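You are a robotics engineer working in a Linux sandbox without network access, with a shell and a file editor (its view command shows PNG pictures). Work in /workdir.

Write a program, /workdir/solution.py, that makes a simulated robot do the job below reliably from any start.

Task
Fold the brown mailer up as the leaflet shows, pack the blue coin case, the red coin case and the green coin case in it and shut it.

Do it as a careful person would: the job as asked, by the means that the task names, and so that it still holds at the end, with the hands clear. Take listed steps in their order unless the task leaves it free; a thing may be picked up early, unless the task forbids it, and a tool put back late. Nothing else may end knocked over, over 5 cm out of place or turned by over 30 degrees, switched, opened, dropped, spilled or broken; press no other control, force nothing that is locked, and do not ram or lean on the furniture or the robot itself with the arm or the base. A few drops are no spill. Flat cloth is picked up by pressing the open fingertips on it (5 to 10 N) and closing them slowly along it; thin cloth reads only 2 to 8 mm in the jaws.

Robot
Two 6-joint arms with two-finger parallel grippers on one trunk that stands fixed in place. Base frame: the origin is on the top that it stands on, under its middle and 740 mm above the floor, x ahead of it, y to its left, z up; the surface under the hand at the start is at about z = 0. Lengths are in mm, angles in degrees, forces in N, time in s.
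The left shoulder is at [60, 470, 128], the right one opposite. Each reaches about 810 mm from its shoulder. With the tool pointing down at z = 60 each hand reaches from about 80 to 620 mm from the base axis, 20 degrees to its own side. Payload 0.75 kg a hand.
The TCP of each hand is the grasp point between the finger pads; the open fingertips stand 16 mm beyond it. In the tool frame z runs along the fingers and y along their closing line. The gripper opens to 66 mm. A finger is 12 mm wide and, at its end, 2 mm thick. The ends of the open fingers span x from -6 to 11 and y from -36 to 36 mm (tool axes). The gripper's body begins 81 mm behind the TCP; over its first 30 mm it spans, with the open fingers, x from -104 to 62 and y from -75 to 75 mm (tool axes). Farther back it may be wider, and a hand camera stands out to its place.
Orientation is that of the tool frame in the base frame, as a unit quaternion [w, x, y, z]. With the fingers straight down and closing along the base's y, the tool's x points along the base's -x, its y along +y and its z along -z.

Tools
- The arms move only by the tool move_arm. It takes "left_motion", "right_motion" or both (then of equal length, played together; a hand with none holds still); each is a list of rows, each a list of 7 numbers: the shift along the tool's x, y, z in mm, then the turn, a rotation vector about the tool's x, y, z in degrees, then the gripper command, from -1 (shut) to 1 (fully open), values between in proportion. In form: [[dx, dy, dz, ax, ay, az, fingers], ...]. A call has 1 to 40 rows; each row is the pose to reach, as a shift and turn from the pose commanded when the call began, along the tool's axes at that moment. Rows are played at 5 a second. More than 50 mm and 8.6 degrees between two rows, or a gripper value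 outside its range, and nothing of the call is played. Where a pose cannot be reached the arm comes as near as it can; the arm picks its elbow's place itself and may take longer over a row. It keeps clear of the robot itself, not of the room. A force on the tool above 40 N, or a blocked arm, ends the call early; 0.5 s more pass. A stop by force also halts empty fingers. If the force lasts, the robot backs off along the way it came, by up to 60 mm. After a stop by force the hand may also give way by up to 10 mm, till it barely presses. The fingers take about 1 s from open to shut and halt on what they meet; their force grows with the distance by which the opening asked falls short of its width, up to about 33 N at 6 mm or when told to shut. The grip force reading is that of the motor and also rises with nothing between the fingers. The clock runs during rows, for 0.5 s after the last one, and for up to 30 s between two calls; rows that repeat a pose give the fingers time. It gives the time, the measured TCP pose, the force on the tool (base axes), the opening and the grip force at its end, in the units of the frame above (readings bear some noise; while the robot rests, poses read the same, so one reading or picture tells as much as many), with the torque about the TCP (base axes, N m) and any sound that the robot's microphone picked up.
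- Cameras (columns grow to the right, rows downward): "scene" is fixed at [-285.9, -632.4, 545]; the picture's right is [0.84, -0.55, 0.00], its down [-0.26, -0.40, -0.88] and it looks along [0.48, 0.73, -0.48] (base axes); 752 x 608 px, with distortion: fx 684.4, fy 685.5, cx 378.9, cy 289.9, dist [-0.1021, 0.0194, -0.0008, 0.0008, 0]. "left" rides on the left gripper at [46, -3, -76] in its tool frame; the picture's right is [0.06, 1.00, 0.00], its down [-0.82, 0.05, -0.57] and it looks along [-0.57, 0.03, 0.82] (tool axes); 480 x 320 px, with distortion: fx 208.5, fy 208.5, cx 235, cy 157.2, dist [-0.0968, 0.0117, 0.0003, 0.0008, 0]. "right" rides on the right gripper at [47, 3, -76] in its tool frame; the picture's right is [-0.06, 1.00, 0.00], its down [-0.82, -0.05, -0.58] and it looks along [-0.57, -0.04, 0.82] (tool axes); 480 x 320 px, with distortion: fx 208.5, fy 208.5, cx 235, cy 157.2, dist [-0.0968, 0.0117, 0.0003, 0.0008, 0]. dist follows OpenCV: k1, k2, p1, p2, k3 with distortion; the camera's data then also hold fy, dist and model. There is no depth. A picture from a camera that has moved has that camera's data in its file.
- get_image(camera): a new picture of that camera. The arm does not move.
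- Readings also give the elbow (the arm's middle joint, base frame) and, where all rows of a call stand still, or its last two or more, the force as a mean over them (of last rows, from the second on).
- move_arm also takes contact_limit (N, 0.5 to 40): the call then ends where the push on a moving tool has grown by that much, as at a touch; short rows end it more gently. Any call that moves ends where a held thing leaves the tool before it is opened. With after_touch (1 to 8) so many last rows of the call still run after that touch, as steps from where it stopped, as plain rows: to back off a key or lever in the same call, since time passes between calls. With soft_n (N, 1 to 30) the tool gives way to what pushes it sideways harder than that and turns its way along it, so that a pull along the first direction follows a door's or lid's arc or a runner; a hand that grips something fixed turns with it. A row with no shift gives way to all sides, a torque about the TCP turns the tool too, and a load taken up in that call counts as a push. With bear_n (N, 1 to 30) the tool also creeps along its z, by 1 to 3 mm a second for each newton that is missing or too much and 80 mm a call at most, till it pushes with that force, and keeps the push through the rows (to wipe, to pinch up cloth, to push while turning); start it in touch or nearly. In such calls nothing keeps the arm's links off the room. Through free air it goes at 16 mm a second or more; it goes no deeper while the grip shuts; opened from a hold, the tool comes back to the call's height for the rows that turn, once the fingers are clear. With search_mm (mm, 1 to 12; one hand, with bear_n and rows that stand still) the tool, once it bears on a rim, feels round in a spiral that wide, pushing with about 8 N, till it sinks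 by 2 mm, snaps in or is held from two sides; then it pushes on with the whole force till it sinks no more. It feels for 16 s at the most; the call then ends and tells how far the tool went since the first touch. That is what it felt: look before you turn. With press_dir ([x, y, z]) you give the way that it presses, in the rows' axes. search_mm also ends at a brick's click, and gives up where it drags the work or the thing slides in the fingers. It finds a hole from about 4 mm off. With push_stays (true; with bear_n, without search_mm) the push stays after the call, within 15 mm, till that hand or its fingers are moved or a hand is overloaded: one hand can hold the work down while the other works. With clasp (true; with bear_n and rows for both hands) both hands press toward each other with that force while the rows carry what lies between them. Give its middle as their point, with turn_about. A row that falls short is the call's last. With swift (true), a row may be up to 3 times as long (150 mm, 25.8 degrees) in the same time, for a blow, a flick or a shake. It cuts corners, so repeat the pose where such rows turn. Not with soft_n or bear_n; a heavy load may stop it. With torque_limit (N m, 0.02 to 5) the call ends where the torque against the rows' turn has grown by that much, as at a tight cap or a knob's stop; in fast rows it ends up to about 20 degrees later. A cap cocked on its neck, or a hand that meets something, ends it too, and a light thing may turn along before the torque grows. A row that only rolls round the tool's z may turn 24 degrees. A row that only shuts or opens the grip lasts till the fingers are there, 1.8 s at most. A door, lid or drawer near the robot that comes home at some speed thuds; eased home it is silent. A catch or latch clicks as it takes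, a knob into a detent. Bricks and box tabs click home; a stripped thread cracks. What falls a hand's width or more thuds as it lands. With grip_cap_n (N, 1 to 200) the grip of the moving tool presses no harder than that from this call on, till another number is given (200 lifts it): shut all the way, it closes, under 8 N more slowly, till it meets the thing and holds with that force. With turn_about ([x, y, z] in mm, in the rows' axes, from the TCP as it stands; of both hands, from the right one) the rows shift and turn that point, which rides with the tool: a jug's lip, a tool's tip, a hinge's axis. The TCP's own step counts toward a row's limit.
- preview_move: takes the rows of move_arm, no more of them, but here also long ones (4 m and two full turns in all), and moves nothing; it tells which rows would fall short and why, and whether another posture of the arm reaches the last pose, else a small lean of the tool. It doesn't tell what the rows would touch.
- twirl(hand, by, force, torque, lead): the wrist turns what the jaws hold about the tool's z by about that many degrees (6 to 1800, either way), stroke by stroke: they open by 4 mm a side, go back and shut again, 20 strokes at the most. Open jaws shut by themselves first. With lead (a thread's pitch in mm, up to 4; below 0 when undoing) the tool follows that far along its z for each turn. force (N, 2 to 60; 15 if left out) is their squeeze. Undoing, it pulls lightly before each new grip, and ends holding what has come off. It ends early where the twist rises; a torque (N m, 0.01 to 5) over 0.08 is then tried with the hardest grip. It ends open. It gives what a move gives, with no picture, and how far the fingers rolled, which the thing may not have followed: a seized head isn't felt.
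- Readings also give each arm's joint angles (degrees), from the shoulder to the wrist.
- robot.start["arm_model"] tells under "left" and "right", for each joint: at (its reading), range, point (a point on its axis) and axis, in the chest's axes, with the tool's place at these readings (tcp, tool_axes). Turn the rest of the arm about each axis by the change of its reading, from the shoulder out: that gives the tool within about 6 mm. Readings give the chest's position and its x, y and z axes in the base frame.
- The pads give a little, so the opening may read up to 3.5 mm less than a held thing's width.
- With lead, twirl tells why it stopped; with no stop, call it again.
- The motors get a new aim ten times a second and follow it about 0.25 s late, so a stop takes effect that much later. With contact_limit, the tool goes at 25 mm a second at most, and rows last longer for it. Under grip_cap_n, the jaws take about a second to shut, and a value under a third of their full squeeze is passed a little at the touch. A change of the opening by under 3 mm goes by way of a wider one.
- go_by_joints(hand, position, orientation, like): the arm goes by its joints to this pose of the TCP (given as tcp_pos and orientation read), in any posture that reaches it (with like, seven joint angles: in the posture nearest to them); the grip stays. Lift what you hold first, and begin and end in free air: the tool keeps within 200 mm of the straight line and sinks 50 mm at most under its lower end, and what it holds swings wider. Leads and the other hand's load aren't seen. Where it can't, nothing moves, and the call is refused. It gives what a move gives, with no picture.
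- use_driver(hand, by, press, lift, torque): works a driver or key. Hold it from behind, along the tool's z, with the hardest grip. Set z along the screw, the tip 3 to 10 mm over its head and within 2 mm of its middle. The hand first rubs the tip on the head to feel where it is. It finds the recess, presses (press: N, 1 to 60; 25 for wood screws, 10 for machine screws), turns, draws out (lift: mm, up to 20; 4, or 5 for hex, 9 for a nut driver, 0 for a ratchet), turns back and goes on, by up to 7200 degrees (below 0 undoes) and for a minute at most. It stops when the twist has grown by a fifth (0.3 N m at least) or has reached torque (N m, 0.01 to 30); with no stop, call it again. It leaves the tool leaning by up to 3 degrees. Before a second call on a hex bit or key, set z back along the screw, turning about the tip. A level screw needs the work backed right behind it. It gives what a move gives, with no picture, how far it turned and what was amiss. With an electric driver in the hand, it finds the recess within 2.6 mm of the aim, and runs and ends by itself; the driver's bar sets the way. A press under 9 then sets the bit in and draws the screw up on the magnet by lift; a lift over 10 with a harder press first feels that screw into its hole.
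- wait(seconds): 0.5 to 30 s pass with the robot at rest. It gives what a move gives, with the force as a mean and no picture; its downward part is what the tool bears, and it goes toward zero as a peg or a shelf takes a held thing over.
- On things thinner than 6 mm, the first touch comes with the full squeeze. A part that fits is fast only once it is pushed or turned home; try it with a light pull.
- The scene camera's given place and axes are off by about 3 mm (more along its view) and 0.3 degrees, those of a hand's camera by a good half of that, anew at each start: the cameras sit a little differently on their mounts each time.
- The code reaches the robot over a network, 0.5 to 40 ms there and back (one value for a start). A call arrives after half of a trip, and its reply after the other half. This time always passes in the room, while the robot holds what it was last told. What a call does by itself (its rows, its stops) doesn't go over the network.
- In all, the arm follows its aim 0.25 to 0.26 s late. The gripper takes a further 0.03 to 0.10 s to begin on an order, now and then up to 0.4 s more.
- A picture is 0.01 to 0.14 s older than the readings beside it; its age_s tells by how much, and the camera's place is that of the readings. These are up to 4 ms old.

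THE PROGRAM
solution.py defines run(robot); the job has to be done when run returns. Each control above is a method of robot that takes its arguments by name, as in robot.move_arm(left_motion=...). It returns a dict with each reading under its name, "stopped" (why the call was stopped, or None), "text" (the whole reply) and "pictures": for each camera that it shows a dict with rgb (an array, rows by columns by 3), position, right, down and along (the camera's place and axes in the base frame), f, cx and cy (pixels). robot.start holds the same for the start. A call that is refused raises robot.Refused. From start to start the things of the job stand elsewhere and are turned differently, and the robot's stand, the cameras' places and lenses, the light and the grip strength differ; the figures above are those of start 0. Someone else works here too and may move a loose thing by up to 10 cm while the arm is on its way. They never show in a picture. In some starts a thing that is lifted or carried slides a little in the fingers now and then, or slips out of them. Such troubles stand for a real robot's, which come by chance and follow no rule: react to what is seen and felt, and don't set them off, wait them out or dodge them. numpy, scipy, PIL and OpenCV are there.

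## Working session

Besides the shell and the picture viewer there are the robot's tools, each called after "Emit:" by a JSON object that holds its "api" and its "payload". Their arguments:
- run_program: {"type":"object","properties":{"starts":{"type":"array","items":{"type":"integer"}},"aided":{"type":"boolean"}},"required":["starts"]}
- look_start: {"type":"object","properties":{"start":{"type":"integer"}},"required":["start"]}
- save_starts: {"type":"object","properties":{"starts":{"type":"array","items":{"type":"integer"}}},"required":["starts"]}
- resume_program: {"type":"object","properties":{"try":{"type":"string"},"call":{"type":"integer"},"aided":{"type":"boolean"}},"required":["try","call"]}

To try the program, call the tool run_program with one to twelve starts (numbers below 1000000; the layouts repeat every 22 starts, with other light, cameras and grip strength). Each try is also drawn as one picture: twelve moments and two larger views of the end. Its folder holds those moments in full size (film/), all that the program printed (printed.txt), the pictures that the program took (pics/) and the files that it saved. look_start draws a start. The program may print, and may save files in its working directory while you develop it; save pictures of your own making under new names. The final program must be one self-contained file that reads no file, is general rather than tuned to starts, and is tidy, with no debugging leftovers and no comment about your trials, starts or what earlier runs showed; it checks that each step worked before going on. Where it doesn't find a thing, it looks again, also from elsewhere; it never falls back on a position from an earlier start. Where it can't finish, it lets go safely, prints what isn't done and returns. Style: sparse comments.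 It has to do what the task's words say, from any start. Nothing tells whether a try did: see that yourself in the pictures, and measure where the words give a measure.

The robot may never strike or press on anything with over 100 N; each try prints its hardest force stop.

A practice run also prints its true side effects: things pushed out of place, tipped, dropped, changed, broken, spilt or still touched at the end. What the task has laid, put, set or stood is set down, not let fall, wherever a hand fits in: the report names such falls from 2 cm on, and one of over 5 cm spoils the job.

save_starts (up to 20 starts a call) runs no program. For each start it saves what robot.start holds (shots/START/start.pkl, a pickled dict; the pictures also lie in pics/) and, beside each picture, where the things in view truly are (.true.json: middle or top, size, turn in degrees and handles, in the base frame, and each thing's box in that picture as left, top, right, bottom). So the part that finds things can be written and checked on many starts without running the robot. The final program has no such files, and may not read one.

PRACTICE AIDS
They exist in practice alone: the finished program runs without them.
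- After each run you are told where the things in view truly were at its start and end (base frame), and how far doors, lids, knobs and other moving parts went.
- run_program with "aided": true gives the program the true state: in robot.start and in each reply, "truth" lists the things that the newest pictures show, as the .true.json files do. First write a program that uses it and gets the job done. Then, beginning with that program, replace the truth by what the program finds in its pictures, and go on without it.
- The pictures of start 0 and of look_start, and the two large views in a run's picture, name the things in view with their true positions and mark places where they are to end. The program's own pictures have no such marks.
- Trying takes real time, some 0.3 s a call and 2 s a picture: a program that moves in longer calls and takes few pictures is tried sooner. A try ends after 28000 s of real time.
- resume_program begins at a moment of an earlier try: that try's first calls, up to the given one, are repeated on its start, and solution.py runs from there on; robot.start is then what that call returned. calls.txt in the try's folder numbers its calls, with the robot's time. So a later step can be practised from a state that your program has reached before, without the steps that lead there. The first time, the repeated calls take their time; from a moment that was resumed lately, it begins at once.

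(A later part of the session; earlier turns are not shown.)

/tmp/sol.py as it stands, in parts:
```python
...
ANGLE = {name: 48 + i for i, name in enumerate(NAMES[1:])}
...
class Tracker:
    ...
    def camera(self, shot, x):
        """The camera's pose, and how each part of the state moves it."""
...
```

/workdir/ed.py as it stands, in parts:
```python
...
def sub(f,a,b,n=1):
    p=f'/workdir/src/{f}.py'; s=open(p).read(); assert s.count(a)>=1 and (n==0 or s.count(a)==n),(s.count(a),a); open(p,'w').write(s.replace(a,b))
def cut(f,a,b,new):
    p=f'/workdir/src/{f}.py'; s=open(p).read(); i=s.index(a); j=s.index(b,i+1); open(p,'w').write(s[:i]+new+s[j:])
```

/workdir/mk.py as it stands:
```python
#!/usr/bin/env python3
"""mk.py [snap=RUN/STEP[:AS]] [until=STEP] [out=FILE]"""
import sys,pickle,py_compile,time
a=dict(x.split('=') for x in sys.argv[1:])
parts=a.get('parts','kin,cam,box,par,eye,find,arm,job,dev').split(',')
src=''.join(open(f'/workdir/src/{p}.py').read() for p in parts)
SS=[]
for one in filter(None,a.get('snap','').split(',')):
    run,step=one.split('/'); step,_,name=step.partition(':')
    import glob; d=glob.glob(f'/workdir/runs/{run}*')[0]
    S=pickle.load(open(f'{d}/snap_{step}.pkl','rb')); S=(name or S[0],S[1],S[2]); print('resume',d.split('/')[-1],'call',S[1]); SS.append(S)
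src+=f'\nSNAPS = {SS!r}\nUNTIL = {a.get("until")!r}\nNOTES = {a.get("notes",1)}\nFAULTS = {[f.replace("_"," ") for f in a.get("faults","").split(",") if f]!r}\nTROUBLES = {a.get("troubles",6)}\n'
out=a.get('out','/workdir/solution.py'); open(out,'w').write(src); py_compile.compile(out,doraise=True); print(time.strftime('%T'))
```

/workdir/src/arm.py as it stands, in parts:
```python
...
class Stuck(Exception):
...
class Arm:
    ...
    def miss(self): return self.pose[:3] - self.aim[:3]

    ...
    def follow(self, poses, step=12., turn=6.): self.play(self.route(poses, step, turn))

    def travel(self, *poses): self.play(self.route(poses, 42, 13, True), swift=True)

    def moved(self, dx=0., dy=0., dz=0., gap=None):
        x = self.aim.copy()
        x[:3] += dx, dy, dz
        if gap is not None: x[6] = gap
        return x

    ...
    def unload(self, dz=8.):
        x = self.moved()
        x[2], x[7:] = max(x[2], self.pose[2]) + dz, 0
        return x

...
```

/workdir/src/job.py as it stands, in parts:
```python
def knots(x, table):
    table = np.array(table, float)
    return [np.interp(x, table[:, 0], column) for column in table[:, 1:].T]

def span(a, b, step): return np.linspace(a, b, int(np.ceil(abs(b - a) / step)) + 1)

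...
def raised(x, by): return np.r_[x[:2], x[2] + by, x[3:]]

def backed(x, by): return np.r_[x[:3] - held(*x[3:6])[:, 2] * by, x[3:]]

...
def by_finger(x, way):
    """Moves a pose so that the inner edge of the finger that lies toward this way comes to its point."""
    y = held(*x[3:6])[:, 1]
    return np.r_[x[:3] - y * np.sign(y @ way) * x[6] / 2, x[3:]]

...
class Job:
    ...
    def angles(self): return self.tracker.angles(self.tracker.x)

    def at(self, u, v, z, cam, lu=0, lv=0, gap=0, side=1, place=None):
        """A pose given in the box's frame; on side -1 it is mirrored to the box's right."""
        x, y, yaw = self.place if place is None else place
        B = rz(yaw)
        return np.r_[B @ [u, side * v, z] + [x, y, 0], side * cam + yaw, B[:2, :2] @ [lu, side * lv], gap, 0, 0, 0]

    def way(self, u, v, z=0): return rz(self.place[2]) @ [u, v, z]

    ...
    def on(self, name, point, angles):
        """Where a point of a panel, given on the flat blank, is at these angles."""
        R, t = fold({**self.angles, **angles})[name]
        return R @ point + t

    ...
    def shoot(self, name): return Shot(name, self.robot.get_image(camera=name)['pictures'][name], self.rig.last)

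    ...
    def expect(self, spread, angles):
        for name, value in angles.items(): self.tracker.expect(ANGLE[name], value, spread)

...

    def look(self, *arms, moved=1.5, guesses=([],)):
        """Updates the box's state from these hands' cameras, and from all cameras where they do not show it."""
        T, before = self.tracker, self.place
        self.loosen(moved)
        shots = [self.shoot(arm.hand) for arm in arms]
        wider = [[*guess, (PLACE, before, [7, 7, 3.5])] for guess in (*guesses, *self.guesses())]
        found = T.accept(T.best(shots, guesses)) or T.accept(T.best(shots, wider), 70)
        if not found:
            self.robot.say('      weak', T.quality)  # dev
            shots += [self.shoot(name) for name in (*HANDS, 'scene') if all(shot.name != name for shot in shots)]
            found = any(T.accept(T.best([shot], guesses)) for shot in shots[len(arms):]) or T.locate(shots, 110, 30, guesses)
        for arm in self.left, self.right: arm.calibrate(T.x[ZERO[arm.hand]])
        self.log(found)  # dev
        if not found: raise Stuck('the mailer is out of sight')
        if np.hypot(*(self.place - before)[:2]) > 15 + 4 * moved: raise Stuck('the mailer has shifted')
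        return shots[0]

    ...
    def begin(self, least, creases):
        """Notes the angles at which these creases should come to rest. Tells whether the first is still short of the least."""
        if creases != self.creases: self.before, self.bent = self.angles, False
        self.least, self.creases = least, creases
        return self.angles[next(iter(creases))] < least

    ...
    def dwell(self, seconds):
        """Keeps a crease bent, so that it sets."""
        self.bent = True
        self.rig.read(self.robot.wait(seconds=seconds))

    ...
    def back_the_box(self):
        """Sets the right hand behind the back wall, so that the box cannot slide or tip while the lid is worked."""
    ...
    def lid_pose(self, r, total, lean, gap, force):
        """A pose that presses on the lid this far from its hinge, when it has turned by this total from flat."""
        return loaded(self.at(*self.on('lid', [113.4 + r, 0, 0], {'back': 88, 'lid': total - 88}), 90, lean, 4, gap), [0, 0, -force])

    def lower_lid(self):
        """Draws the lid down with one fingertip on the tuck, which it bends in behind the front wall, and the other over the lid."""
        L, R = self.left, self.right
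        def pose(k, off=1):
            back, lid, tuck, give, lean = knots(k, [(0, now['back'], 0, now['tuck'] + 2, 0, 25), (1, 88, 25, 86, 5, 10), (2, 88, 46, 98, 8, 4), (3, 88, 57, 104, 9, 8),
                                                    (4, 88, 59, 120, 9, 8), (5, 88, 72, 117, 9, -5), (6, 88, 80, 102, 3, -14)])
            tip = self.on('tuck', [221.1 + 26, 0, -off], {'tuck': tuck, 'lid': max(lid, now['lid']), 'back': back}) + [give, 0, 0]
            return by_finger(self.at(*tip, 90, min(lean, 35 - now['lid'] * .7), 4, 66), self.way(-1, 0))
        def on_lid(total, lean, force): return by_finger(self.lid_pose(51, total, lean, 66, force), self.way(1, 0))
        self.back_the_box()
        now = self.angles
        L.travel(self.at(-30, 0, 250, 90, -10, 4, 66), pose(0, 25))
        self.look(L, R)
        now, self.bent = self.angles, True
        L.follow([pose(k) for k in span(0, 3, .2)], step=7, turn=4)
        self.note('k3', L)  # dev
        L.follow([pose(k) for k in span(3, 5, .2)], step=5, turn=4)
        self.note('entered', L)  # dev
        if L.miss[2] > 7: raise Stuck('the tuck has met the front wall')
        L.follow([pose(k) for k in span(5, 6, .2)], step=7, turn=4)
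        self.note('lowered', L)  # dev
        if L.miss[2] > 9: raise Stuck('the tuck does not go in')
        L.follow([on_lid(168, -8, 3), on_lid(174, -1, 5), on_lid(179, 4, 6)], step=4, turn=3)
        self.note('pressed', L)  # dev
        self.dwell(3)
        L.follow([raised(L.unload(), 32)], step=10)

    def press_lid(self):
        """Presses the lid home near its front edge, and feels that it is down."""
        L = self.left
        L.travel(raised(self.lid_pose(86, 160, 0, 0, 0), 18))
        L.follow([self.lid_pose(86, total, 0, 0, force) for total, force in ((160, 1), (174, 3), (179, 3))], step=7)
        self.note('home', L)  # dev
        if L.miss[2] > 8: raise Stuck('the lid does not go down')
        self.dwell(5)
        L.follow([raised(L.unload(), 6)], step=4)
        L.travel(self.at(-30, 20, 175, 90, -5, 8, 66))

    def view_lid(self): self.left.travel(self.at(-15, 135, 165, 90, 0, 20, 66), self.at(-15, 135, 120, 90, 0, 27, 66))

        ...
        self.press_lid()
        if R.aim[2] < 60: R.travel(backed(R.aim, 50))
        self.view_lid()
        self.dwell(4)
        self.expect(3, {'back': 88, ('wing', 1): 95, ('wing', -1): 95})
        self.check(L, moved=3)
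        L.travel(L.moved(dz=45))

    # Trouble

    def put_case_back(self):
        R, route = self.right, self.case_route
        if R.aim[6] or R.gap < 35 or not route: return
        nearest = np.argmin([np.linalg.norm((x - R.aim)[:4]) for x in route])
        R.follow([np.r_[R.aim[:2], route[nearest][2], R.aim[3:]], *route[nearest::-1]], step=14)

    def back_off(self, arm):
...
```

```bash
cd /workdir; cat src/arm.py src/dev.py; cat runs/077*/notes.txt | grep -E "k3|entered|lowered|pressed|home" | cut -c1-260
```

```text
FRICTION = np.array([.18, .45, .52, .16, .19, .2])
COMPLY = np.array([.25, .14, .16, .23, .23, .5])
SAG = np.array([[0, 0, 0, 0], [-.98, -.87, -.15, -.26], [0, -.3, -.14, .4], [0, 0, -.92, -.16], [0, 0, -.39, -.19], [0, 0, 0, .85]])
TIP = np.array([2.5, 0, 16])

class Stuck(Exception):
    pass

def levers(hand, q):
    pts, axes, p, R = chain(hand, q)
    links = np.array([pts[2] - pts[1], pts[3] - pts[2], p - pts[3], R[:, 0] * 100])
    return axes @ np.cross(links, [0, 0, -1]).T / 300

def jaw(gap): return float(np.clip(gap / 33 - 1, -1, 1))

class Arm:
    """A pose is x, y, z of the point between the fingertips, the three angles of held(), the opening and the force
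    that the tips are to exert. The soft joints are led ahead of their aim by their sag, their friction and that force."""

    def __init__(self, rig, hand):
        self.rig, self.hand = rig, hand
        self.offset, self.lean = np.zeros((2, 6))
        self.aim = np.array([0, 0, 0, 100 * SIDE[hand], 0, 0, 66., 0, 0, 0])
        self.resync()

    def resync(self):
        self.cmd, self.q_aim = self.tcp, self.q
        self.aim = np.r_[self.pose, self.aim[6], 0, 0, 0]

    @property
    def tcp(self):
        r = self.rig.last
        return np.array(r[self.hand + '_tcp_pos']), q2R(r[self.hand + '_orientation'])

    @property
    def q(self): return read_joints(self.rig.last, self.hand)

    @property
    def pose(self): return self.pose_at(self.q)

    def pose_at(self, q):
        p, R = fk(self.hand, q + self.offset)
        w = -R[:, 2]
        lean = w[:2] / max(np.hypot(*w[:2]), 1e-9) * np.degrees(np.arccos(np.clip(w[2], -1, 1)))
        x = vec2R([-lean[1], lean[0], 0]).T @ R[:, 0]
        cam = (np.degrees(np.arctan2(x[1], x[0])) - self.aim[3] + 180) % 360 - 180 + self.aim[3]
        return np.r_[p + R @ TIP, cam, lean]

    def calibrate(self, offset):
        self.offset = offset
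        self.aim[:6] = self.pose_at(self.q_aim)

    @property
    def gap(self): return self.rig.last[self.hand + '_finger_gap']

    @property
    def force(self): return np.array(self.rig.last[self.hand + '_ft_force'])

    @property
    def bearing(self): return self.aim[9] < 0

    @property
    def miss(self): return self.pose[:3] - self.aim[:3]

    def solve(self, x, like):
        R = held(*x[3:6])
        q = ik(self.hand, x[:3] - R @ TIP, R, like)
        if q is None or (q - self.offset < LIMITS[:, 0] + 1).any() or (q - self.offset > LIMITS[:, 1] - 1).any():
            raise Stuck(f'the {self.hand} arm cannot reach {np.round(x[:6])}')
        return q - self.offset

    def led(self, q, load=(0, 0, 0)):
        push = COMPLY * (load @ jacobian(self.hand, q)[:3]) / 1000
        lever = levers(self.hand, q)
        friction = FRICTION + [0, .56 * abs(lever[1] @ [1, .7, .3, 0]), 0, 0, 0, 0]
        return fk(self.hand, q + (SAG * lever).sum(1) + friction * self.lean + push)

    def heed(self, reply):
        self.rig.read(reply)
        if reply['stopped'] or 'out of reach' in reply['text']:
            self.resync()
            raise Stuck(str(reply['stopped'] or 'out of reach'))

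    def swing(self, x):
        """Goes by the joints, which also ties later rows to a known commanded pose."""
        q = self.solve(x, self.q_aim)
        self.lean = np.clip((q - self.q_aim) / .15, -1, 1)
        p, R = self.led(q)
        self.heed(self.rig.robot.go_by_joints(hand=self.hand, position=p.tolist(), orientation=R2q(R), like=np.insert(q, 2, 0).tolist()))
        self.cmd, self.q_aim, self.aim = (p, R), q, np.r_[x[:6], self.aim[6], 0, 0, 0]

    def route(self, poses, step=12., turn=6., ease=False):
        """Rows of even pace from the present aim through these poses."""
        way = np.array([self.aim, *poses], float)
        d = np.diff(way, axis=0)
        spin = [np.linalg.norm(rvec(held(*a[3:6]).T @ held(*(a[3:6] + e[3:6] / 8)))) * 8 for a, e in zip(way, d)]
        cost = np.max([np.linalg.norm(d[:, :3], axis=1) / step, np.array(spin) / turn, np.abs(d[:, 6]) / 16], 0)
        s = np.r_[0, np.cumsum(cost + 1e-6)]
        pace = np.ones(max(1, int(np.ceil(s[-1] - 1e-3))))
        if ease: pace = np.r_[.4, pace, .35]
        return list(np.array([np.interp(np.cumsum(pace) / pace.sum() * s[-1], s, c) for c in way.T]).T)

    def commands(self, rows):
        qs = [self.q_aim]
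        for x in rows:
            qs.append(self.solve(x, qs[-1]))
        out = []
        for q, x in zip(qs[1:], rows):
            self.lean = np.clip(self.lean + (q - self.q_aim) / .15, -1, 1)
            self.q_aim, self.aim = q, np.array(x, float)
            out.append((*self.led(q, x[7:]), jaw(x[6])))
        return out

    def even(self, commands, step, turn):
        """Splits commands that lie too far apart for one row."""
        a, out = self.cmd, []
        for b in commands:
            d, w = b[0] - a[0], rvec(a[1].T @ b[1])
            n = max(1, int(np.ceil(max(np.linalg.norm(d) / step, np.linalg.norm(w) / turn))))
            out += [(a[0] + d * k / n, a[1] @ vec2R(w * k / n), b[2]) for k in range(1, n + 1)]
            a = b
        return out

    def play(self, rows, swift=False):
        commands = self.even(self.commands(rows), *((140, 25) if swift else (48, 8.4)))
        for i in range(0, len(commands), 40):
            (p0, R0), part = self.cmd, commands[i:i + 40]
            motion = [[*map(float, R0.T @ (p - p0)), *map(float, rvec(R0.T @ R)), g] for p, R, g in part]
            self.heed(self.rig.robot.move_arm(**{self.hand + '_motion': motion}, swift=swift))
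            self.cmd = part[-1][:2]

    def follow(self, poses, step=12., turn=6.): self.play(self.route(poses, step, turn))

    def travel(self, *poses): self.play(self.route(poses, 42, 13, True), swift=True)

    def moved(self, dx=0., dy=0., dz=0., gap=None):
        x = self.aim.copy()
        x[:3] += dx, dy, dz
        if gap is not None: x[6] = gap
        return x

    def press(self, z, force):
        """Comes down on a surface at about this height and goes on pressing on it."""
        while (self.force[2] < 7 or self.pose[2] > z + 6) and self.miss[2] < 15:
            if self.aim[2] < z - 26: raise Stuck(f'the {self.hand} hand found nothing to press on')
            self.follow([self.moved(dz=-1.5)])
        self.rig.robot.say('      touch', self.hand, round(self.pose[2] - z, 1), round(self.aim[2] - z, 1), self.force)  # dev
        self.bear(self.pose[2], force)
        for _ in range(4):
            if self.force[2] < force / 2: self.follow([self.moved(dz=-2)])

    def drag(self, move):
        """Slides what the hand presses on. Sliding away from the shoulder adds to the push."""
        way = unit(move)
        force = [0, 0, 10 * way @ unit(self.pose[:2] - SHOULDER[self.hand][:2]) - 17]
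        self.follow([np.r_[self.aim[:7], force], np.r_[self.moved(*move * 1.15 + 3 * way)[:7], force]], step=16)

    def bear(self, z, force):
        x = np.r_[self.aim[:2], z, self.aim[3:9], -force]
        self.q_aim = self.solve(x, self.q_aim)
        self.follow([x])

    def unload(self, dz=8.):
        x = self.moved()
        x[2], x[7:] = max(x[2], self.pose[2]) + dz, 0
        return x

class Rig:
    """Both arms, the latest readings, and the number of clicks heard so far."""
    def __init__(self, robot):
        self.robot, self.last, self.clicks = robot, robot.start, 0
        self.left, self.right = Arm(self, 'left'), Arm(self, 'right')

    def read(self, reply):
        self.last = reply
        self.clicks += sum(line.count('click') for line in reply['text'].split('\n') if line.startswith('heard'))
        return reply

import pickle, base64, traceback, inspect, time
np.set_printoptions(precision=1, suppress=True, linewidth=200)
def key_of(k):
    k = k.replace('brown mailer ', '')
    s = 1 if k.startswith('left ') else -1 if k.startswith('right ') else 0
    n = k.split(' ', 1)[1] if s else k
    n = {'outer wall': 'outer', 'inner wall': 'inner', 'wall top': 'top', 'lid wing': 'wing', 'back wall': 'back', 'front wall': 'front', 'tuck flap': 'tuck'}.get(n, n)
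    return (n, s) if s else n
def nm(k): return k if isinstance(k, str) else 'RL'[k[1] > 0] + {'back ear': 'be', 'front ear': 'fe'}.get(k[0], k[0])
class Spy:
    def __init__(self, robot):
        self._r = robot; self.start = robot.start; self.Refused = robot.Refused
        self.log = [('start', {}, robot.start)]; self.n = 0; self.t = robot.start.get('t')
        self.out = open('notes.txt', 'w'); self.marks = []; self.seen = {}; self.shown = {}; self.troubles = 0; SPY.append(self)
    def __getattr__(self, name):
        f = getattr(self._r, name)
        def g(**kw):
            r = f(**kw); self.n += 1; self.t = r.get('t') or self.t
            self.log.append((name, kw, r))
            for t in r.get('truth') or []: self.seen[t['name']] = t
            for l in r['text'].split('\n'):
                if not l.startswith(('left_', 'right_', 't:', 'chest', 'taken', 'stops so far')) and 'joints allow' not in l and l.strip() and not l.startswith('truth'): self.say('   #', self.n, l[:200])
            return r
        return g
    def say(self, *a):
        print(*a, file=self.out, flush=True)
    def save(self):
        pickle.dump(self.log, open('log.pkl', 'wb')); pickle.dump(self.marks, open('marks.pkl', 'wb'))
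def where():
    return '<'.join(f.function for f in inspect.stack()[2:] if isinstance(f.frame.f_locals.get('self'), Job) and f.function not in ('look', 'attempt', 'log', 'note', '<lambda>'))
def describe(self, tag, est):
    spy = self.robot; seen, spy.seen = spy.seen, {}
    m = seen.get('brown mailer'); B = rz(self.place[2]); line = f'[{spy.n}] {tag} {self.place.round(0)}'
    if m:
        line += f" d{self.place - [*m['centre'][:2], (m['yaw'] + 270) % 360 - 180]}" + (f" tilt {m['tilt']}" if m['tilt'] else '')
    for k, t in sorted(seen.items()):
        if 'now' in t and k.startswith('brown mailer'):
            k = key_of(k); e = self.angles[k]; new = abs(t['now'] - spy.shown.get(k, 0)) > 1.5
            if new: spy.shown[k] = t['now']
            if est and abs(e - t['now']) > 2.5: line += f" {nm(k)}={t['now']:.0f}!{e:.0f}"
            elif new: line += f" {nm(k)}={t['now']:.0f}"
        if 'case' in k and m and np.hypot(*(np.array(t['centre'][:2]) - m['centre'][:2])) < 120:
            now = np.r_[B.T @ (np.array(t['centre']) - [*m['centre'][:2], 0]), (t['yaw'] - m['yaw']) % 180 - 90, t['tilt']].round()
            if np.abs(now - spy.shown.get(k, 999)).max() > 2: line += f" {k.split()[0]}{now}"; spy.shown[k] = now
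    for a in (self.left, self.right):
        if not est and a.aim[2] < 170 or np.abs(a.miss).max() > 4: line += f" | {a.hand[0]} miss{B.T @ a.miss} F{(B.T @ a.force).round(0)} g{a.gap}"
    spy.marks.append((spy.n, tag, self.tracker.x.copy(), est))
    return line.replace('[ ', '[').replace('. ', ' ').replace('.]', ']').replace('  ', ' ').replace('  ', ' ')
def dev_log(self, found):
    T = self.tracker
    fits = getattr(T, 'fits', [])
    self.robot.say(describe(self, where(), True), f"q={T.quality[0]}/{T.quality[1]:.2f}", '' if found else 'LOST', *[f'{f[0]:.0f}' for f in fits if len(fits) > 1])
def dev_note(self, tag, *arms):
    if NOTES:
        for a in arms: self.robot.get_image(camera=a.hand)
        self.robot.say(describe(self, '  ' + tag, False))
    if tag in FAULTS: FAULTS.remove(tag); raise Stuck('injected at ' + tag)
def dev_trouble(self, e):
    self.robot.say('TROUBLE', repr(e), ' '.join(f'{f.name}:{f.lineno}' for f in traceback.extract_tb(e.__traceback__)[1:]))
    for c in ('scene', 'left', 'right'): self.robot.get_image(camera=c)
    self.robot.say(describe(self, 'trouble', False))
    self.robot.troubles += 1
    if self.robot.troubles > TROUBLES: raise SystemError('too many troubles')
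def dev_case(self, colour, place, *more):
    t = self.robot.seen.get(colour + ' coin case'); self.robot.seen = {}
    self.robot.say(f'[{self.robot.n}]   case', colour, place, t and (t['centre'], t['yaw']), *[round(m, 2) for m in more])
def dev_tray(self, place):
    t = self.robot.seen.get('grey goods tray'); self.robot.seen = {}
    self.robot.say(f'[{self.robot.n}]   tray', place, t and (t['centre'], t['yaw']), round(float(max(find_tray.fits)[0]), 2))
Job.log_tray = dev_tray
Job.log, Job.note, Job.log_case, Job.trouble = dev_log, dev_note, dev_case, dev_trouble
_print = print
def print(*a, **k):
    _print(*a, **k)
    if not k and SPY and str(a[0]).startswith("While"): SPY[0].say(*a)
SPY = []
def snap(job):
    d = {k: v for k, v in job.__dict__.items() if k not in ('robot', 'rig', 'left', 'right', 'tracker')}
    d['arms'] = {a.hand: {k: v for k, v in a.__dict__.items() if k != 'rig'} for a in (job.left, job.right)}
    d['last'] = {k: v for k, v in job.rig.last.items() if k not in ('pictures', 'truth')}
    d['heard'] = job.rig.clicks
    d['tracker'] = job.tracker.x, job.tracker.P
    return pickle.dumps(d)
def run(robot):
    spy = Spy(robot); job = Job(spy); table = {k.replace(' ', '_'): v for k, v in job.steps().items()}; steps = list(table)
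    SNAP = SNAPS and min(SNAPS, key=lambda S: abs(pickle.loads(base64.b64decode(S[2]))['last'].get('t', 0) - (robot.start.get('t') or 0)) * bool(robot.start.get('t')) + sum(np.abs(np.subtract(pickle.loads(base64.b64decode(S[2]))['last'][h + '_tcp_pos'], robot.start[h + '_tcp_pos'])).sum() for h in HANDS))
    if SNAP:
        d = pickle.loads(base64.b64decode(SNAP[2])); spy.n = SNAP[1]; steps = steps[steps.index(SNAP[0]):]
        for h, a in d.pop('arms').items(): getattr(job, h).__dict__.update(a)
        job.rig.last = d.pop('last'); job.rig.clicks = d.pop('heard', 0); d.pop('clicks', 0); job.tracker.x, job.tracker.P = d.pop('tracker'); job.__dict__.update(d)
    t0 = time.time()
    if 'mix' in FAULTS:
        x, y = [t['centre'][:2] for t in robot.start['truth'] if t['name'] == 'brown mailer'][0]
        if (round(x), round(y)) not in ((64, 169), (57, 178)): FAULTS[:] = [['lowered'], ['entered'], ['k3'], [], [], []][int(round(x) + round(y)) % 6]
        spy.say('faults', FAULTS)
    try:
        for s in steps:
            open(f'snap_{s}.pkl', 'wb').write(pickle.dumps((s, spy.n, base64.b64encode(snap(job)).decode())))
            spy.say('==', s, spy.n, spy.t, round(time.time() - t0))
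            if s == UNTIL: break
            if not job.attempt(table[s]): spy.say('GAVE UP', s); print('GAVE UP', s); break
        else: open('snap_end.pkl', 'wb').write(pickle.dumps(('end', spy.n, base64.b64encode(snap(job)).decode()))); spy.say('== end', spy.n, spy.t)
    except Exception as e:
        spy.say('ERROR', repr(e), ' '.join(f'{f.name}:{f.lineno}' for f in traceback.extract_tb(e.__traceback__)[1:])); print('ERROR', e)
        try:
            for c in ('scene', 'left', 'right'): spy.get_image(camera=c)
            spy.say(describe(job, 'error', False))
        except Exception: pass
    spy.save()
    return job
[387] k3 [199 127 -17] back=85 lid=59 tuck=98 | l miss[-4.9 -0.7 1.3] F[-2 -1 7] g66.1 | r miss[-0.9 1.1 8.6] F[3 6 -1] g49.3
[389] entered [199 127 -17] lid=74 tuck=109 | l miss[-4.5 -0.4 0.3] F[1 -6 2] g66.1 | r miss[0.7 1.2 8.7] F[4 5 -2] g49.3
[391] lowered [199 127 -17] lid=81 tuck=92 | l miss[-0.4 0.8 0.2] F[4 -6 -0] g66.1 | r miss[0.5 1.2 8.9] F[3 5 -2] g49.3
[393] pressed [199 127 -17] lid=92 tuck=86 | l miss[1.3 0.3 0.6] F[-3 3 2] g66.1 | r miss[-1.2 1.2 9.3] F[1 4 -1] g49.3
[398] home [199 127 -17] lid=94 tuck=84 | l miss[-1.4 1.6 -1 ] F[1 -0 5] g0.3 | r miss[-1.9 1.4 10.9] F[1 4 -1] g49.3
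[367] k3 [199 126 -18] d[-2.4 2.8 0.1] lid=58 tuck=99 | l miss[-3.9 -1.3 1.6] F[-4 1 6] g66.3 | r miss[0.9 0.5 7.2] F[3 4 -2] g49.8
[369] entered [199 126 -18] d[-4.4 4.8 1.1] lid=72 tuck=108 | l miss[-4.1 -1.9 1.4] F[1 -6 2] g66.3 | r miss[3.1 0.6 7.3] F[0 -6 -2] g49.8
[371] lowered [199 126 -18] d[-4.4 4.8 1.1] lid=78 tuck=94 | l miss[0.7 -0.5 1.6] F[4 -6 1] g66.3 | r miss[3 0.7 7.5] F[3 6 -1] g49.8
[373] pressed [199 126 -18] d[-1.4 3.8 1.1] lid=91 tuck=87 | l miss[2.4 -0.4 0.4] F[-2 4 2] g66.3 | r miss[0.4 0.7 7.7] F[3 5 -1] g49.8
[378] home [199 126 -18] d[-1.4 3.8 1.1] lid=93 | l miss[-0.2 1.6 -0.9] F[2 0 5] g0.0 | r miss[-0.5 1.2 9.6] F[1 0 -1] g49.8
faults ['lowered']
[406] k3 [201 127 -19] back=87 lid=57 tuck=98 | l miss[-3 -1.1 2.1] F[-3 -1 7] g66.1 | r miss[0.9 0.5 8.5] F[3 2 -1] g50.1
[408] entered [201 127 -19] lid=72 tuck=107 | l miss[-3.6 -1.3 1.2] F[1 -5 3] g66.1 | r miss[2.7 0.5 8.8] F[3 4 -2] g50.1
[410] lowered [201 127 -19] lid=77 tuck=96 | l miss[1.5 -0.1 2.3] F[5 -7 2] g66.1 | r miss[1.8 0.5 9.1] F[2 2 -1] g50.1
TROUBLE Stuck('injected at lowered') shut_lid:1662 lower_lid:1635 dev_note:1789
[430] home [203 124 -19] d[4.5 3.2 0.7] lid=92 tuck=86 | l miss[-1 1.2 -0.6] F[2 0 5] g0.1 | r miss[-0 2.4 4.4] F[-0 -1 0] g65.7
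faults ['entered']
[371] k3 [202 124 -18] d[-6.4 3 0.1] back=87 lid=50 tuck=104 | l miss[-2.1 -0.9 3.4] F[-2 2 8] g65.9 | r miss[-0.1 -0.7 8.9] F[2 5 -1] g50.2
[373] entered [202 124 -18] d[-7.4 4 0.1] lid=64 tuck=115 | l miss[-1.8 -2.1 3.3] F[2 -4 5] g65.9 | r miss[0.4 -0.6 9.1] F[3 4 -1] g50.2
TROUBLE Stuck('injected at entered') shut_lid:1662 lower_lid:1632 dev_note:1789
[393] home [215 118 -17] d[-29.9 54.8 4.6] blue[5 32 11 -2 0] lid=59 tuck=84 | l miss[-1.2 1.3 -0.1] F[0 -2 5] g0.1 | r miss[0.1 2.2 4.5] F[0 -0 0] g65.8
[421] home [253 61 -24] d[-20.1 59.9 4.9] blue[-0 35 11 -2 0] lid=64 tuck=84 green[-4 4 27 -89 0] red[-3 -27 11 -1 0] | l miss[-0.3 1.2 -1.6] F[1 -0 5] g0.0 | r miss[0.5 0.4 0.6] F[0 1 -0] g65.8
[449] home [275 -1 -30] d[-14.9 59.7 3 ] blue[-6 38 11 -1 0] lid=63 tuck=84 green[-8 7 27 -88 0] | l miss[-2.8 0.4 -3 ] F[1 -1 4] g0.0 | r miss[0.1 0.4 1.3] F[1 2 1] g65.8
faults ['lowered']
[359] k3 [204 128 -18] back=86 lid=59 tuck=96 | l miss[-4.2 -1.5 -1 ] F[-3 0 7] g66.1 | r miss[1.4 -0.9 6.2] F[3 6 -1] g50.5
[361] entered [204 128 -18] lid=72 tuck=102 | l miss[-4.4 -2.1 1.2] F[1 -6 2] g66.1 | r miss[3.8 -0.5 6.6] F[5 5 -2] g50.2
[363] lowered [204 128 -18] lid=76 tuck=94 | l miss[1.2 0.4 3.1] F[5 -5 2] g66.1 | r miss[2.3 -0.4 6.6] F[3 5 -2] g50.2
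TROUBLE Stuck('injected at lowered') shut_lid:1662 lower_lid:1635 dev_note:1789
[383] home [208 122 -18] d[-1.9 -1.1 0.6] lid=93 tuck=86 | l miss[-0.8 0.5 -0.9] F[1 -2 5] g0.2 | r miss[0.5 2.3 4.2] F[-0 -1 -0] g65.8
[362] k3 [204 125 -18] d[3.7 -1.4 0.2] lid=57 tuck=104 | l miss[-3.2 -0.2 0.5] F[-2 -2 7] g66.1 | r miss[0.4 -1.8 7.4] F[3 5 -2] g50.9
[364] entered [204 125 -18] d[2.7 -0.4 0.2] lid=71 tuck=113 | l miss[-3.6 -1.5 1.8] F[0 -6 3] g66.1 | r miss[2.2 -1.8 7.7] F[4 4 -1] g50.9
[366] lowered [204 125 -18] d[2.7 -0.4 0.2] lid=78 tuck=94 | l miss[-1.4 -1.1 1.4] F[4 -7 1] g65.5 | r miss[2.4 -1.6 8.1] F[1 -3 -2] g50.9
[368] pressed [204 125 -18] d[4.7 -1.4 0.2] lid=91 tuck=87 | l miss[1.4 0.7 -0.4] F[-3 5 2] g65.7 | r miss[0.5 -1.3 8.9] F[-0 -1 -1] g50.9
[373] home [204 125 -18] d[5.7 -1.4 0.2] | l miss[-1.7 0.8 -0.1] F[2 -1 5] g0.1 | r miss[-0.3 -0.9 10.5] F[2 4 -1] g50.9
faults ['lowered']
[418] k3 [199 126 -17] d[3 2.8 -0.8] lid=60 tuck=100 | l miss[-4.7 -1.8 0.7] F[-4 -1 7] g66.0 | r miss[1 0.6 8.9] F[3 3 -1] g49.8
[420] entered [199 126 -17] d[1 3.8 0.2] lid=75 tuck=108 | l miss[-4.9 -2.3 0.3] F[-0 -7 2] g66.0 | r miss[3.3 0.6 9 ] F[4 3 -2] g49.8
[422] lowered [199 126 -17] d[1 2.8 0.2] lid=81 tuck=93 | l miss[0.3 -0.4 1.4] F[3 -6 1] g65.9 | r miss[2.8 0.7 9.5] F[2 3 0] g49.8
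TROUBLE Stuck('injected at lowered') shut_lid:1662 lower_lid:1635 dev_note:1789
[442] home [203 122 -17] d[6.5 -1 -0.2] lid=94 tuck=85 | l miss[0.4 1.6 -0.6] F[2 0 4] g0.0 | r miss[0.3 2.6 4.2] F[-0 -1 0] g65.8
[393] k3 [201 124 -17] lid=60 tuck=98 | l miss[-4.3 -1.4 2.4] F[-3 -2 8] g66.0 | r miss[2 0.2 6.3] F[3 6 -0] g50.1
[395] entered [201 124 -17] lid=75 tuck=109 | l miss[-4.5 -1.8 1.5] F[0 -7 2] g66.0 | r miss[4 -0 6.4] F[5 5 -2] g50.1
[397] lowered [201 124 -17] lid=81 tuck=93 | l miss[0.1 -0.9 1.3] F[3 -8 1] g66.0 | r miss[3.9 0.1 6.6] F[4 4 -1] g50.1
[399] pressed [201 124 -17] lid=94 tuck=85 | l miss[1.7 -0.4 -0.1] F[-3 4 1] g66.0 | r miss[0.4 0.5 7.1] F[2 3 -1] g50.1
[404] home [201 124 -17] | l miss[-0.5 0.7 -0.5] F[2 -0 6] g0.2 | r miss[0.1 0.6 8.6] F[1 4 -2] g50.1
[382] k3 [202 127 -18] back=90 lid=33 tuck=115 | l miss[3.7 -0.6 5.6] F[1 0 10] g65.9 | r miss[-0.8 -0.5 7.5] F[2 4 -1] g50.2
[384] entered [202 127 -18] back=91 lid=39 tuck=120 | l miss[3.4 -0.4 7.8] F[5 -4 6] g65.9 | r miss[-0.9 -0.4 7.8] F[1 4 -1] g50.2
[410] k3 [195 128 -17] d[6.4 1.1 1.3] lid=28 tuck=118 | l miss[1.6 -0.1 4.3] F[2 -2 9] g66.2 | r miss[-1.6 -0.8 2 ] F[4 11 -2] g50.2
[412] entered [195 128 -17] d[6.4 1.1 0.3] lid=36 tuck=120 | l miss[2.6 -0.6 6.6] F[5 -5 6] g66.2 | r miss[-1.7 -0.7 2.4] F[4 11 -2] g50.2
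[414] lowered [195 128 -17] d[17.4 -1.9 -0.7] blue[5 33 11 -2 0] tuck=114 green[ 5 1 27 -90 0] | l miss[6.3 -1.3 9.1] F[7 -6 8] g66.2 | r miss[-1.8 -0.9 2.8] F[4 10 -3] g50.2
[451] k3 [201 129 -20] d[2.4 2.6 0.9] lid=36 tuck=118 | l miss[1 -1.5 3 ] F[2 -2 7] g65.2 | r miss[-1.6 0.2 4.9] F[2 7 -1] g50.2
[453] entered [201 129 -20] d[2.4 2.6 0.9] lid=42 tuck=122 | l miss[3.3 0.5 6.5] F[8 -4 6] g65.3 | r miss[-1.6 0.3 5.4] F[2 6 -2] g50.2
[455] lowered [201 129 -20] d[11.4 0.6 -0.1] lid=47 tuck=119 | l miss[6.5 -0.5 8.6] F[6 -5 7] g66.1 | r miss[-2 0.7 5.8] F[2 7 -2] g50.2
[457] pressed [201 129 -20] d[17.4 -0.4 -0.1] lid=38 tuck=123 green[10 3 27 -90 0] | l miss[15.2 -2 18.9] F[1 7 22] g66.2 | r miss[-2.2 0.8 6.3] F[3 6 -3] g50.2
[462] home [201 129 -20] d[99.4 -32.4 -0.1] tilt 70 blue[13 34 45 0 70] lid=64 tuck=172 green[35 2 32 -90 70] red[18 -29 34 0 70] | l miss[1.7 0.6 2.9] F[4 -1 8] g7.5 | r miss[-2.5 1 7.9] F[1 5 -2] g50.2
[491] home [153 148 -21] d[-14.7 18.3 2.1] blue[12 36 11 -1 0] lid=42 tuck=115 green[30 3 27 89 0] | l miss[-1.9 1.3 -1.4] F[-1 -0 4] g0.0 | r miss[-0.1 2 3.9] F[-0 -1 -1] g65.9
faults ['entered']
[365] k3 [202 127 -19] back=86 lid=49 tuck=104 | l miss[-2.4 -1.3 4.4] F[-2 -1 10] g65.8 | r miss[0.1 1.6 8.2] F[3 4 -1] g50.9
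[367] entered [202 127 -19] lid=65 tuck=116 | l miss[-1.8 -1.8 3.1] F[3 -6 4] g65.8 | r miss[0.2 1.6 8.4] F[2 3 -1] g50.9
TROUBLE Stuck('injected at entered') shut_lid:1662 lower_lid:1632 dev_note:1789
[387] home [215 123 -19] d[-31.5 54.2 4.3] blue[4 35 11 -3 0] lid=62 tuck=85 green[-1 5 27 -89 0] red[-2 -24 11 0 0] | l miss[-0.8 0.5 -1.4] F[1 0 5] g0.3 | r miss[0.1 2.3 3.6] F[-0 -1 -0] g65.9
[415] home [247 73 -25] d[-23.4 59.6 2.9] lid=63 tuck=85 | l miss[-1.8 0.8 -0.9] F[2 -0 5] g0.0 | r miss[0.4 0.2 2 ] F[-0 1 -0] g65.9
[460] k3 [204 128 -20] d[-8.6 3.9 -1.1] lid=57 tuck=103 | l miss[-3.7 -1.2 1.5] F[-2 -1 6] g65.9 | r miss[-0.1 -0.6 3 ] F[4 12 -2] g50.2
[462] entered [204 128 -20] d[-10.6 5.9 -1.1] lid=72 tuck=113 | l miss[-3.1 -2.5 1.1] F[2 -6 2] g65.9 | r miss[2.3 -0.4 3.4] F[5 10 -3] g50.2
[464] lowered [204 128 -20] d[-10.6 5.9 -1.1] back=88 lid=76 tuck=101 | l miss[1.5 -1.2 2.3] F[6 -7 2] g65.9 | r miss[0.8 -0.7 3.7] F[2 8 -2] g50.2
[466] pressed [204 128 -20] d[-6.6 2.9 -1.1] lid=90 tuck=89 | l miss[1.4 0.2 0.1] F[-3 5 2] g65.9 | r miss[-0.1 -0.5 4.2] F[2 8 -2] g50.2
[471] home [204 128 -20] d[-6.6 2.9 -1.1] | l miss[-1.5 1.6 -1.2] F[2 -0 5] g0.0 | r miss[-1 -0.1 6.5] F[1 5 -2] g50.2
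[376] k3 [198 125 -18] d[-1.4 2.5 0.3] back=91 lid=27 tuck=115 | l miss[4.7 -0.6 7.4] F[4 -2 12] g66.3 | r miss[-1.9 0.7 9.4] F[1 3 -2] g51.3
[378] entered [198 125 -18] d[-1.4 2.5 0.3] lid=43 tuck=122 | l miss[1.7 -0.7 7.2] F[5 -4 7] g66.3 | r miss[-2.1 0.7 9.6] F[1 2 -1] g51.3
[398] home [195 126 -17] d[-13.4 53 2.9] blue[1 36 11 -3 0] lid=40 tuck=109 green[-2 3 27 -90 0] red[-4 -25 11 0 0] | l miss[-1.3 0 -0.7] F[-0 -1 6] g0.0 | r miss[-0.1 2.5 3.3] F[-0 -1 -1] g65.7
[443] k3 [199 130 -20] d[-2.5 3.8 0.8] lid=41 tuck=114 | l miss[-1.6 -2 2.5] F[-2 -2 6] g64.0 | r miss[-0.5 -0.5 3 ] F[3 8 -2] g50.9
[445] entered [199 130 -20] d[-3.5 3.8 0.8] lid=50 tuck=124 | l miss[0.5 -1.2 5.3] F[4 -5 4] g64.5 | r miss[-0.4 -0.4 3.2] F[3 8 -2] g50.9
[447] lowered [199 130 -20] d[2.5 0.8 -0.2] lid=58 tuck=121 | l miss[3.6 -0.1 6.5] F[6 -6 4] g65.4 | r miss[-0.6 -0.3 3.5] F[3 7 -2] g50.9
[449] pressed [199 130 -20] d[7.5 -1.2 -0.2] lid=67 tuck=115 | l miss[4.4 -0.5 11.8] F[-7 9 16] g65.7 | r miss[-0.8 -0.2 4 ] F[2 7 -3] g50.9
[454] home [199 130 -20] d[-6.5 2.8 0.8] lid=85 tuck=43 | l miss[0 0.4 3.8] F[1 2 13] g0.1 | r miss[2 0.1 6.1] F[4 7 -2] g50.6
[487] k3 [200 130 -22] d[-6.3 3.6 1 ] tilt 1 lid=61 tuck=101 | l miss[-5.4 -1.1 1.1] F[-4 1 6] g66.0 | r miss[3.5 -0.2 1.6] F[7 12 -2] g51.0
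[489] entered [200 130 -22] d[-9.3 4.6 1 ] lid=74 tuck=109 | l miss[-5.5 -2.2 0.4] F[0 -6 2] g66.0 | r miss[7.6 -0.2 2.2] F[7 11 -2] g51.0
[491] lowered [200 130 -22] d[-6.3 3.6 1 ] lid=79 tuck=97 | l miss[-0.7 -0.8 0.2] F[4 -5 1] g66.0 | r miss[3.9 -0.1 2.6] F[5 10 -2] g51.0
[493] pressed [200 130 -22] d[-2.3 1.6 0 ] lid=89 tuck=90 | l miss[-0 -0 -0.1] F[-4 5 1] g66.0 | r miss[-0.3 -0.1 3.5] F[3 9 -1] g51.0
[498] home [200 130 -22] d[-2.3 1.6 0 ] | l miss[-0.3 1.5 -1 ] F[0 -0 4] g0.1 | r miss[-0.6 -0.1 5.4] F[3 7 -2] g51.0
[362] k3 [205 126 -19] back=85 lid=59 tuck=98 | l miss[-4.4 -0.2 2.9] F[-2 -0 6] g65.8 | r miss[0.6 0.8 5.9] F[2 4 -1] g50.4
[364] entered [205 126 -19] lid=74 tuck=107 | l miss[-4 -1.6 0.9] F[1 -6 2] g65.8 | r miss[3.5 0.6 6.1] F[4 3 -1] g50.4
[366] lowered [205 126 -19] lid=78 tuck=94 | l miss[-0.2 -0.5 2.7] F[4 -6 2] g65.8 | r miss[2.7 0.8 6.2] F[2 4 -2] g50.4
[368] pressed [205 126 -19] lid=94 tuck=85 | l miss[1.4 0.2 -0.8] F[-3 5 1] g65.8 | r miss[-0.4 0.8 6.8] F[1 3 -2] g50.4
[373] home [205 126 -19] | l miss[0.3 1.6 -1.6] F[3 -1 4] g0.2 | r miss[-1.1 1.1 8.3] F[2 4 -2] g50.4
```

```bash
cd /workdir; cat ed.py; cp -r src src_v11; cat > p1.py <<'EOF'
from ed import *
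cut('job', '    def lower_lid(self):', '    def press_lid(self):', '''    def lower_lid(self):
        """Takes the lid's corner between the open fingers: one bends the tuck in behind the front wall, the other brings the lid down."""
        L, R = self.left, self.right
        def pose(k, off=1):
            back, lid, tuck, give = knots(k, [(0, now['back'], 0, now['tuck'] + 2, 0), (1, 88, 25, 82, 4), (2, 88, 45, 92, 6), (3, 88, 57, 101, 8),
                                              (4, 88, 59, 118, 9), (5, 88, 70, 116, 9), (6, 88, 75, 108, 7)])
            lid = max(lid, now['lid'])
            tip = self.on('tuck', [221.1 + 26, 0, -off], {'tuck': tuck, 'lid': lid, 'back': back}) + [give, 0, 0]
            return by_finger(self.at(*tip, 90, min(22, 146 - back - lid), 4, 44), self.way(-1, 0))
        def on_lid(total, lean, force): return by_finger(self.lid_pose(60, total, lean, 58, force), self.way(1, 0))
        self.back_the_box()
        now = self.angles
        L.travel(self.at(-30, 0, 250, 90, -10, 4, 44), pose(0, 25))
        self.look(L, R)
        now, self.bent = self.angles, True
        L.follow([pose(k) for k in span(0, 3, .2)], step=7, turn=4)
        self.note('k3', L)  # dev
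        L.follow([pose(k) for k in span(3, 5, .2)], step=5, turn=4)
        self.note('entered', L)  # dev
        if L.miss[2] > 8: raise Stuck('the tuck has met the front wall')
        L.follow([pose(k) for k in span(5, 6, .2)], step=7, turn=4)
        self.note('lowered', L)  # dev
        if L.miss[2] > 9: raise Stuck('the tuck does not go in')
        L.follow([on_lid(165, -8, 2), on_lid(172, 1, 4), on_lid(179, 6, 6)], step=4, turn=3)
        self.note('pressed', L)  # dev
        if L.miss[2] > 9: raise Stuck('the lid does not go down')
        self.dwell(3)
        L.follow([raised(L.unload(), 32)], step=10)

''')
cut('job', '    def view_lid(self):', '    # Trouble', '''    def lid_in(self):
        """Looks from above, from the side and with the scene camera. Tells whether the tuck is behind the front wall."""
        L = self.left
        L.travel(self.at(-10, 50, 240, 90, 0, -15, 66))
        above = self.shoot('left')
        L.travel(self.at(-15, 135, 200, 90, 0, 15, 66), self.at(-15, 135, 120, 90, 0, 27, 66))
        states = (15, 62), (33, 66), (50, 62), (76, 97), (92, 88)
        self.expect(3, {'back': 87, ('wing', 1): 95, ('wing', -1): 95})
        self.look(L, moved=4, guesses=[[(ANGLE['lid'], lid, 7), (ANGLE['tuck'], tuck, 7)] for lid, tuck in states], also=[above, self.shoot('scene')])
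        L.travel(L.moved(dz=110))
        return self.angles['back'] + self.angles['lid'] > 156 and self.angles['tuck'] > 76

    def shut_lid(self):
        R = self.right
        self.begin(84, {'lid': 92, 'tuck': 90})
        if not (self.bent and self.lid_in()): self.lower_lid()
        self.press_lid()
        if R.aim[2] < 60: R.travel(backed(R.aim, 50))
        self.dwell(3)
        if not self.lid_in() or self.angles['back'] + self.angles['lid'] < 172: raise Stuck('the lid is not shut')

''')
sub('job', "def look(self, *arms, moved=1.5, guesses=([],)):", "def look(self, *arms, moved=1.5, guesses=([],), also=()):")
sub('job', "shots = [self.shoot(arm.hand) for arm in arms]\n", "shots = [*(self.shoot(arm.hand) for arm in arms), *also]\n")
sub('job', """        L.follow([raised(L.unload(), 6)], step=4)
        L.travel(self.at(-30, 20, 175, 90, -5, 8, 66))
""", """        L.follow([raised(L.unload(), 6)], step=4)
        L.travel(L.moved(dz=60))
""")
EOF
python3 p1.py && ./mk.py troubles=5 faults=mix && cat fake.py | head -80; python3 t24.py 145 144 146 148 | grep -E "top\+side\+scene"
```

```text
"""Tiny patch helper: from ed import *; sub(file, old, new)"""
def sub(f,a,b,n=1):
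    p=f'/workdir/src/{f}.py'; s=open(p).read(); assert s.count(a)>=1 and (n==0 or s.count(a)==n),(s.count(a),a); open(p,'w').write(s.replace(a,b))
def cut(f,a,b,new):
    p=f'/workdir/src/{f}.py'; s=open(p).read(); i=s.index(a); j=s.index(b,i+1); open(p,'w').write(s[:i]+new+s[j:])
15:00:10
"""Runs the job against a kinematic stand-in and reports the least clearances."""
import sys,pickle,subprocess,os
import des3, numpy as np
from des3 import clear
subprocess.run(['python3','/workdir/mk.py','out=/tmp/sol.py']+[a for a in sys.argv[1:] if a.startswith(('until','parts','snap','faults','troubles'))],check=True,stdout=subprocess.DEVNULL)
opt=dict(a.split('=') for a in sys.argv[1:])
G={}; exec(open('/tmp/sol.py').read(),G)
class Fake:
    fake=1
    class Refused(Exception): pass
    def __init__(s,n):
        s.start=pickle.load(open(f'/workdir/shots/{n}/start.pkl','rb')); s.r=dict(s.start); s.t=0; s.job=None
        import json,glob
        for f in glob.glob(f'/workdir/shots/{n}/**/*.true.json',recursive=True):
            d=json.load(open(f)); d=d if isinstance(d,list) else d.get('things',d)
            for t in d:
                if 'coin case' in t['name'] and 'yaw' in t: s.__dict__.setdefault('cases',{})[t['name'].split()[0]]=np.array([*t['centre'][:2],t['yaw']],float)
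                if t['name']=='brown mailer': s.place0=np.array([*t['centre'][:2],(t['yaw']+270)%360-180],float)
        s.frames=[]
    def local(s,job,x):
        B=G['rz'](job.place[2]); return [*(B.T@(x[:3]-[*job.place[:2],0])),x[3]-job.place[2],*(B[:2,:2].T@x[4:6]),x[6]]
    def wait(s,seconds): s.t+=seconds; return dict(s.r,t=s.t,text='',stopped=None)
    def go_by_joints(s,hand,**kw):
        s.t+=2; p,R=np.array(kw['position']),G['q2R'](kw['orientation']); s.r[hand+'_tcp_pos']=p.tolist(); s.r[hand+'_orientation']=kw['orientation']; s.r[hand+'_joint angles']=kw['like']
        return dict(s.r,t=s.t,text='',stopped=None)
    def move_arm(s,**kw):
        job=s.job
        if 'snap' in opt and not s.t: s.r=dict(job.rig.last)
        for a in (job.left,job.right):
            if a.hand+'_motion' not in kw: continue
            s.t+=(len(kw[a.hand+'_motion'])*.2+.5)/sum(k.endswith('motion') for k in kw)
            p,R=G['fk'](a.hand,a.q_aim); z=a.aim[2]
            s.r[a.hand+'_tcp_pos']=p.tolist(); s.r[a.hand+'_orientation']=G['R2q'](R); s.r[a.hand+'_joint angles']=np.insert(a.q_aim,2,0).tolist()
            s.r[a.hand+'_ft_force']=[0,0,3-a.aim[9] if a.aim[9] else 3+(9 if any(f.function=='press' and z<f.frame.f_locals['z'] for f in inspect.stack()) else 0)]; s.r[a.hand+'_finger_gap']=max(a.aim[6],44 if any(f.function in ('pack','put_case_back') for f in inspect.stack()) else 8 if any(f.function=='take_side' for f in inspect.stack()) else 2)
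        return dict(s.r,t=s.t,text='heard: click'*any(f.function=='side_wall' and f.frame.f_locals.get('more',0)>=int(opt.get('more',2)) for f in inspect.stack()),stopped=None)
fk=Fake(int(opt.get('start',7))); lim=float(opt.get('lim',12))
J=G['Job']
def f_look(self,*arms,moved=0,guesses=([],)):
    for part in guesses[0]: self.tracker.expect(*part)
J.look=f_look; J.log=J.log_case=J.shoot=lambda *a:None
def f_note(self,tag,*a):
    if tag in G['FAULTS']: G['FAULTS'].remove(tag); print('FAULT',tag); raise G['Stuck'](tag)
J.note=f_note; J.trouble=lambda s,e:print('TROUBLE',e)
def f_locate(self,shots,r,t,guesses):
    if not hasattr(fk,'found'): fk.found=1; self.x[G['PLACE']]=fk.place0
    else:
        self.x[G['PLACE']]=fk.keep-[30,0,0]*np.array(any(f.function=='free_of_cloth' for f in inspect.stack()))
        for part in guesses[0 if fk.job.least==79 else int(opt.get('g',2))%len(guesses)]: self.expect(*part)
    return True
fb=J.find_box
def f_fb(self): fk.keep=self.place; return fb(self)
J.find_box=f_fb
G['Tracker'].locate=f_locate; G['table_edge']=lambda *a:-64.5
class C: rgb=np.ones((1,1,3))
G['Tracker'].placed=lambda *a:C
class CS(str):
    def __and__(s,o): return s
G['coloured']=lambda rgb,c:CS(c)
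def f_sample(cam,c,pts):
    fs=[f.function for f in inspect.stack()]
    if not isinstance(c,str): return np.ones((*pts.shape[:2],3))
    if 'look_inside' in fs:
        fr=next(f.frame for f in inspect.stack() if f.function=='pack').f_locals
        if 'down' in fr: fk.__dict__.setdefault('packed',set()).add(fr['colour'])
        pl=next(f.frame for f in inspect.stack() if f.function=='look_inside').f_locals['plan']
        return (c in getattr(fk,'packed',()))*(np.abs(pl[...,1]-{'blue':27,'red':-27,'green':0}[c])<22)*1.
    if 'push_cloth_back' in fs:
        fk.pushes=getattr(fk,'pushes',0)+1
        return (pts[...,0]>[320,330,400][min(fk.pushes-1,2)])*(np.abs(pts[...,1]-[280,60,0][min(fk.pushes-1,2)])<20)*1.
    return (pts[...,0]>372)*1.
G['sample']=f_sample
class FV:
    def room(self,*a): return np.array([26,26])
    def __init__(s,*a): pass
    def fit(s,colour,floor,at,*a): return (.9,.5,fk.cases[colour]) if floor<9 else (.8,.3,np.r_[at,0])
def f_tray(*a):
    if not hasattr(fk,'tray'): fk.tray=fk.cases['red']+[0,0,5]
    return fk.tray.copy()
G['find_tray']=f_tray; G['bare_spot']=lambda s,c,p:p[:2]+[45,-40]; J.log_tray=lambda *a:None
drag=G['Arm'].drag
145 414 true 32 top+side+scene  33 65 [44, 48, 42, 22, 28] 275 0.64 
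145 442 true 34 top+side+scene  35 65 [24, 49, 45, 30, 30] 292 0.62 
144 423 true 77 top+side+scene  79 90 [13, 14, 14, 32, 33] 203 0.66 
146 376 true 76 top+side+scene  76 94 [22, 22, 22, 42, 34] 230 0.67 
148 435 true 81 top+side+scene  82 97 [30, 29, 27, 46, 34] 274 0.66 
```

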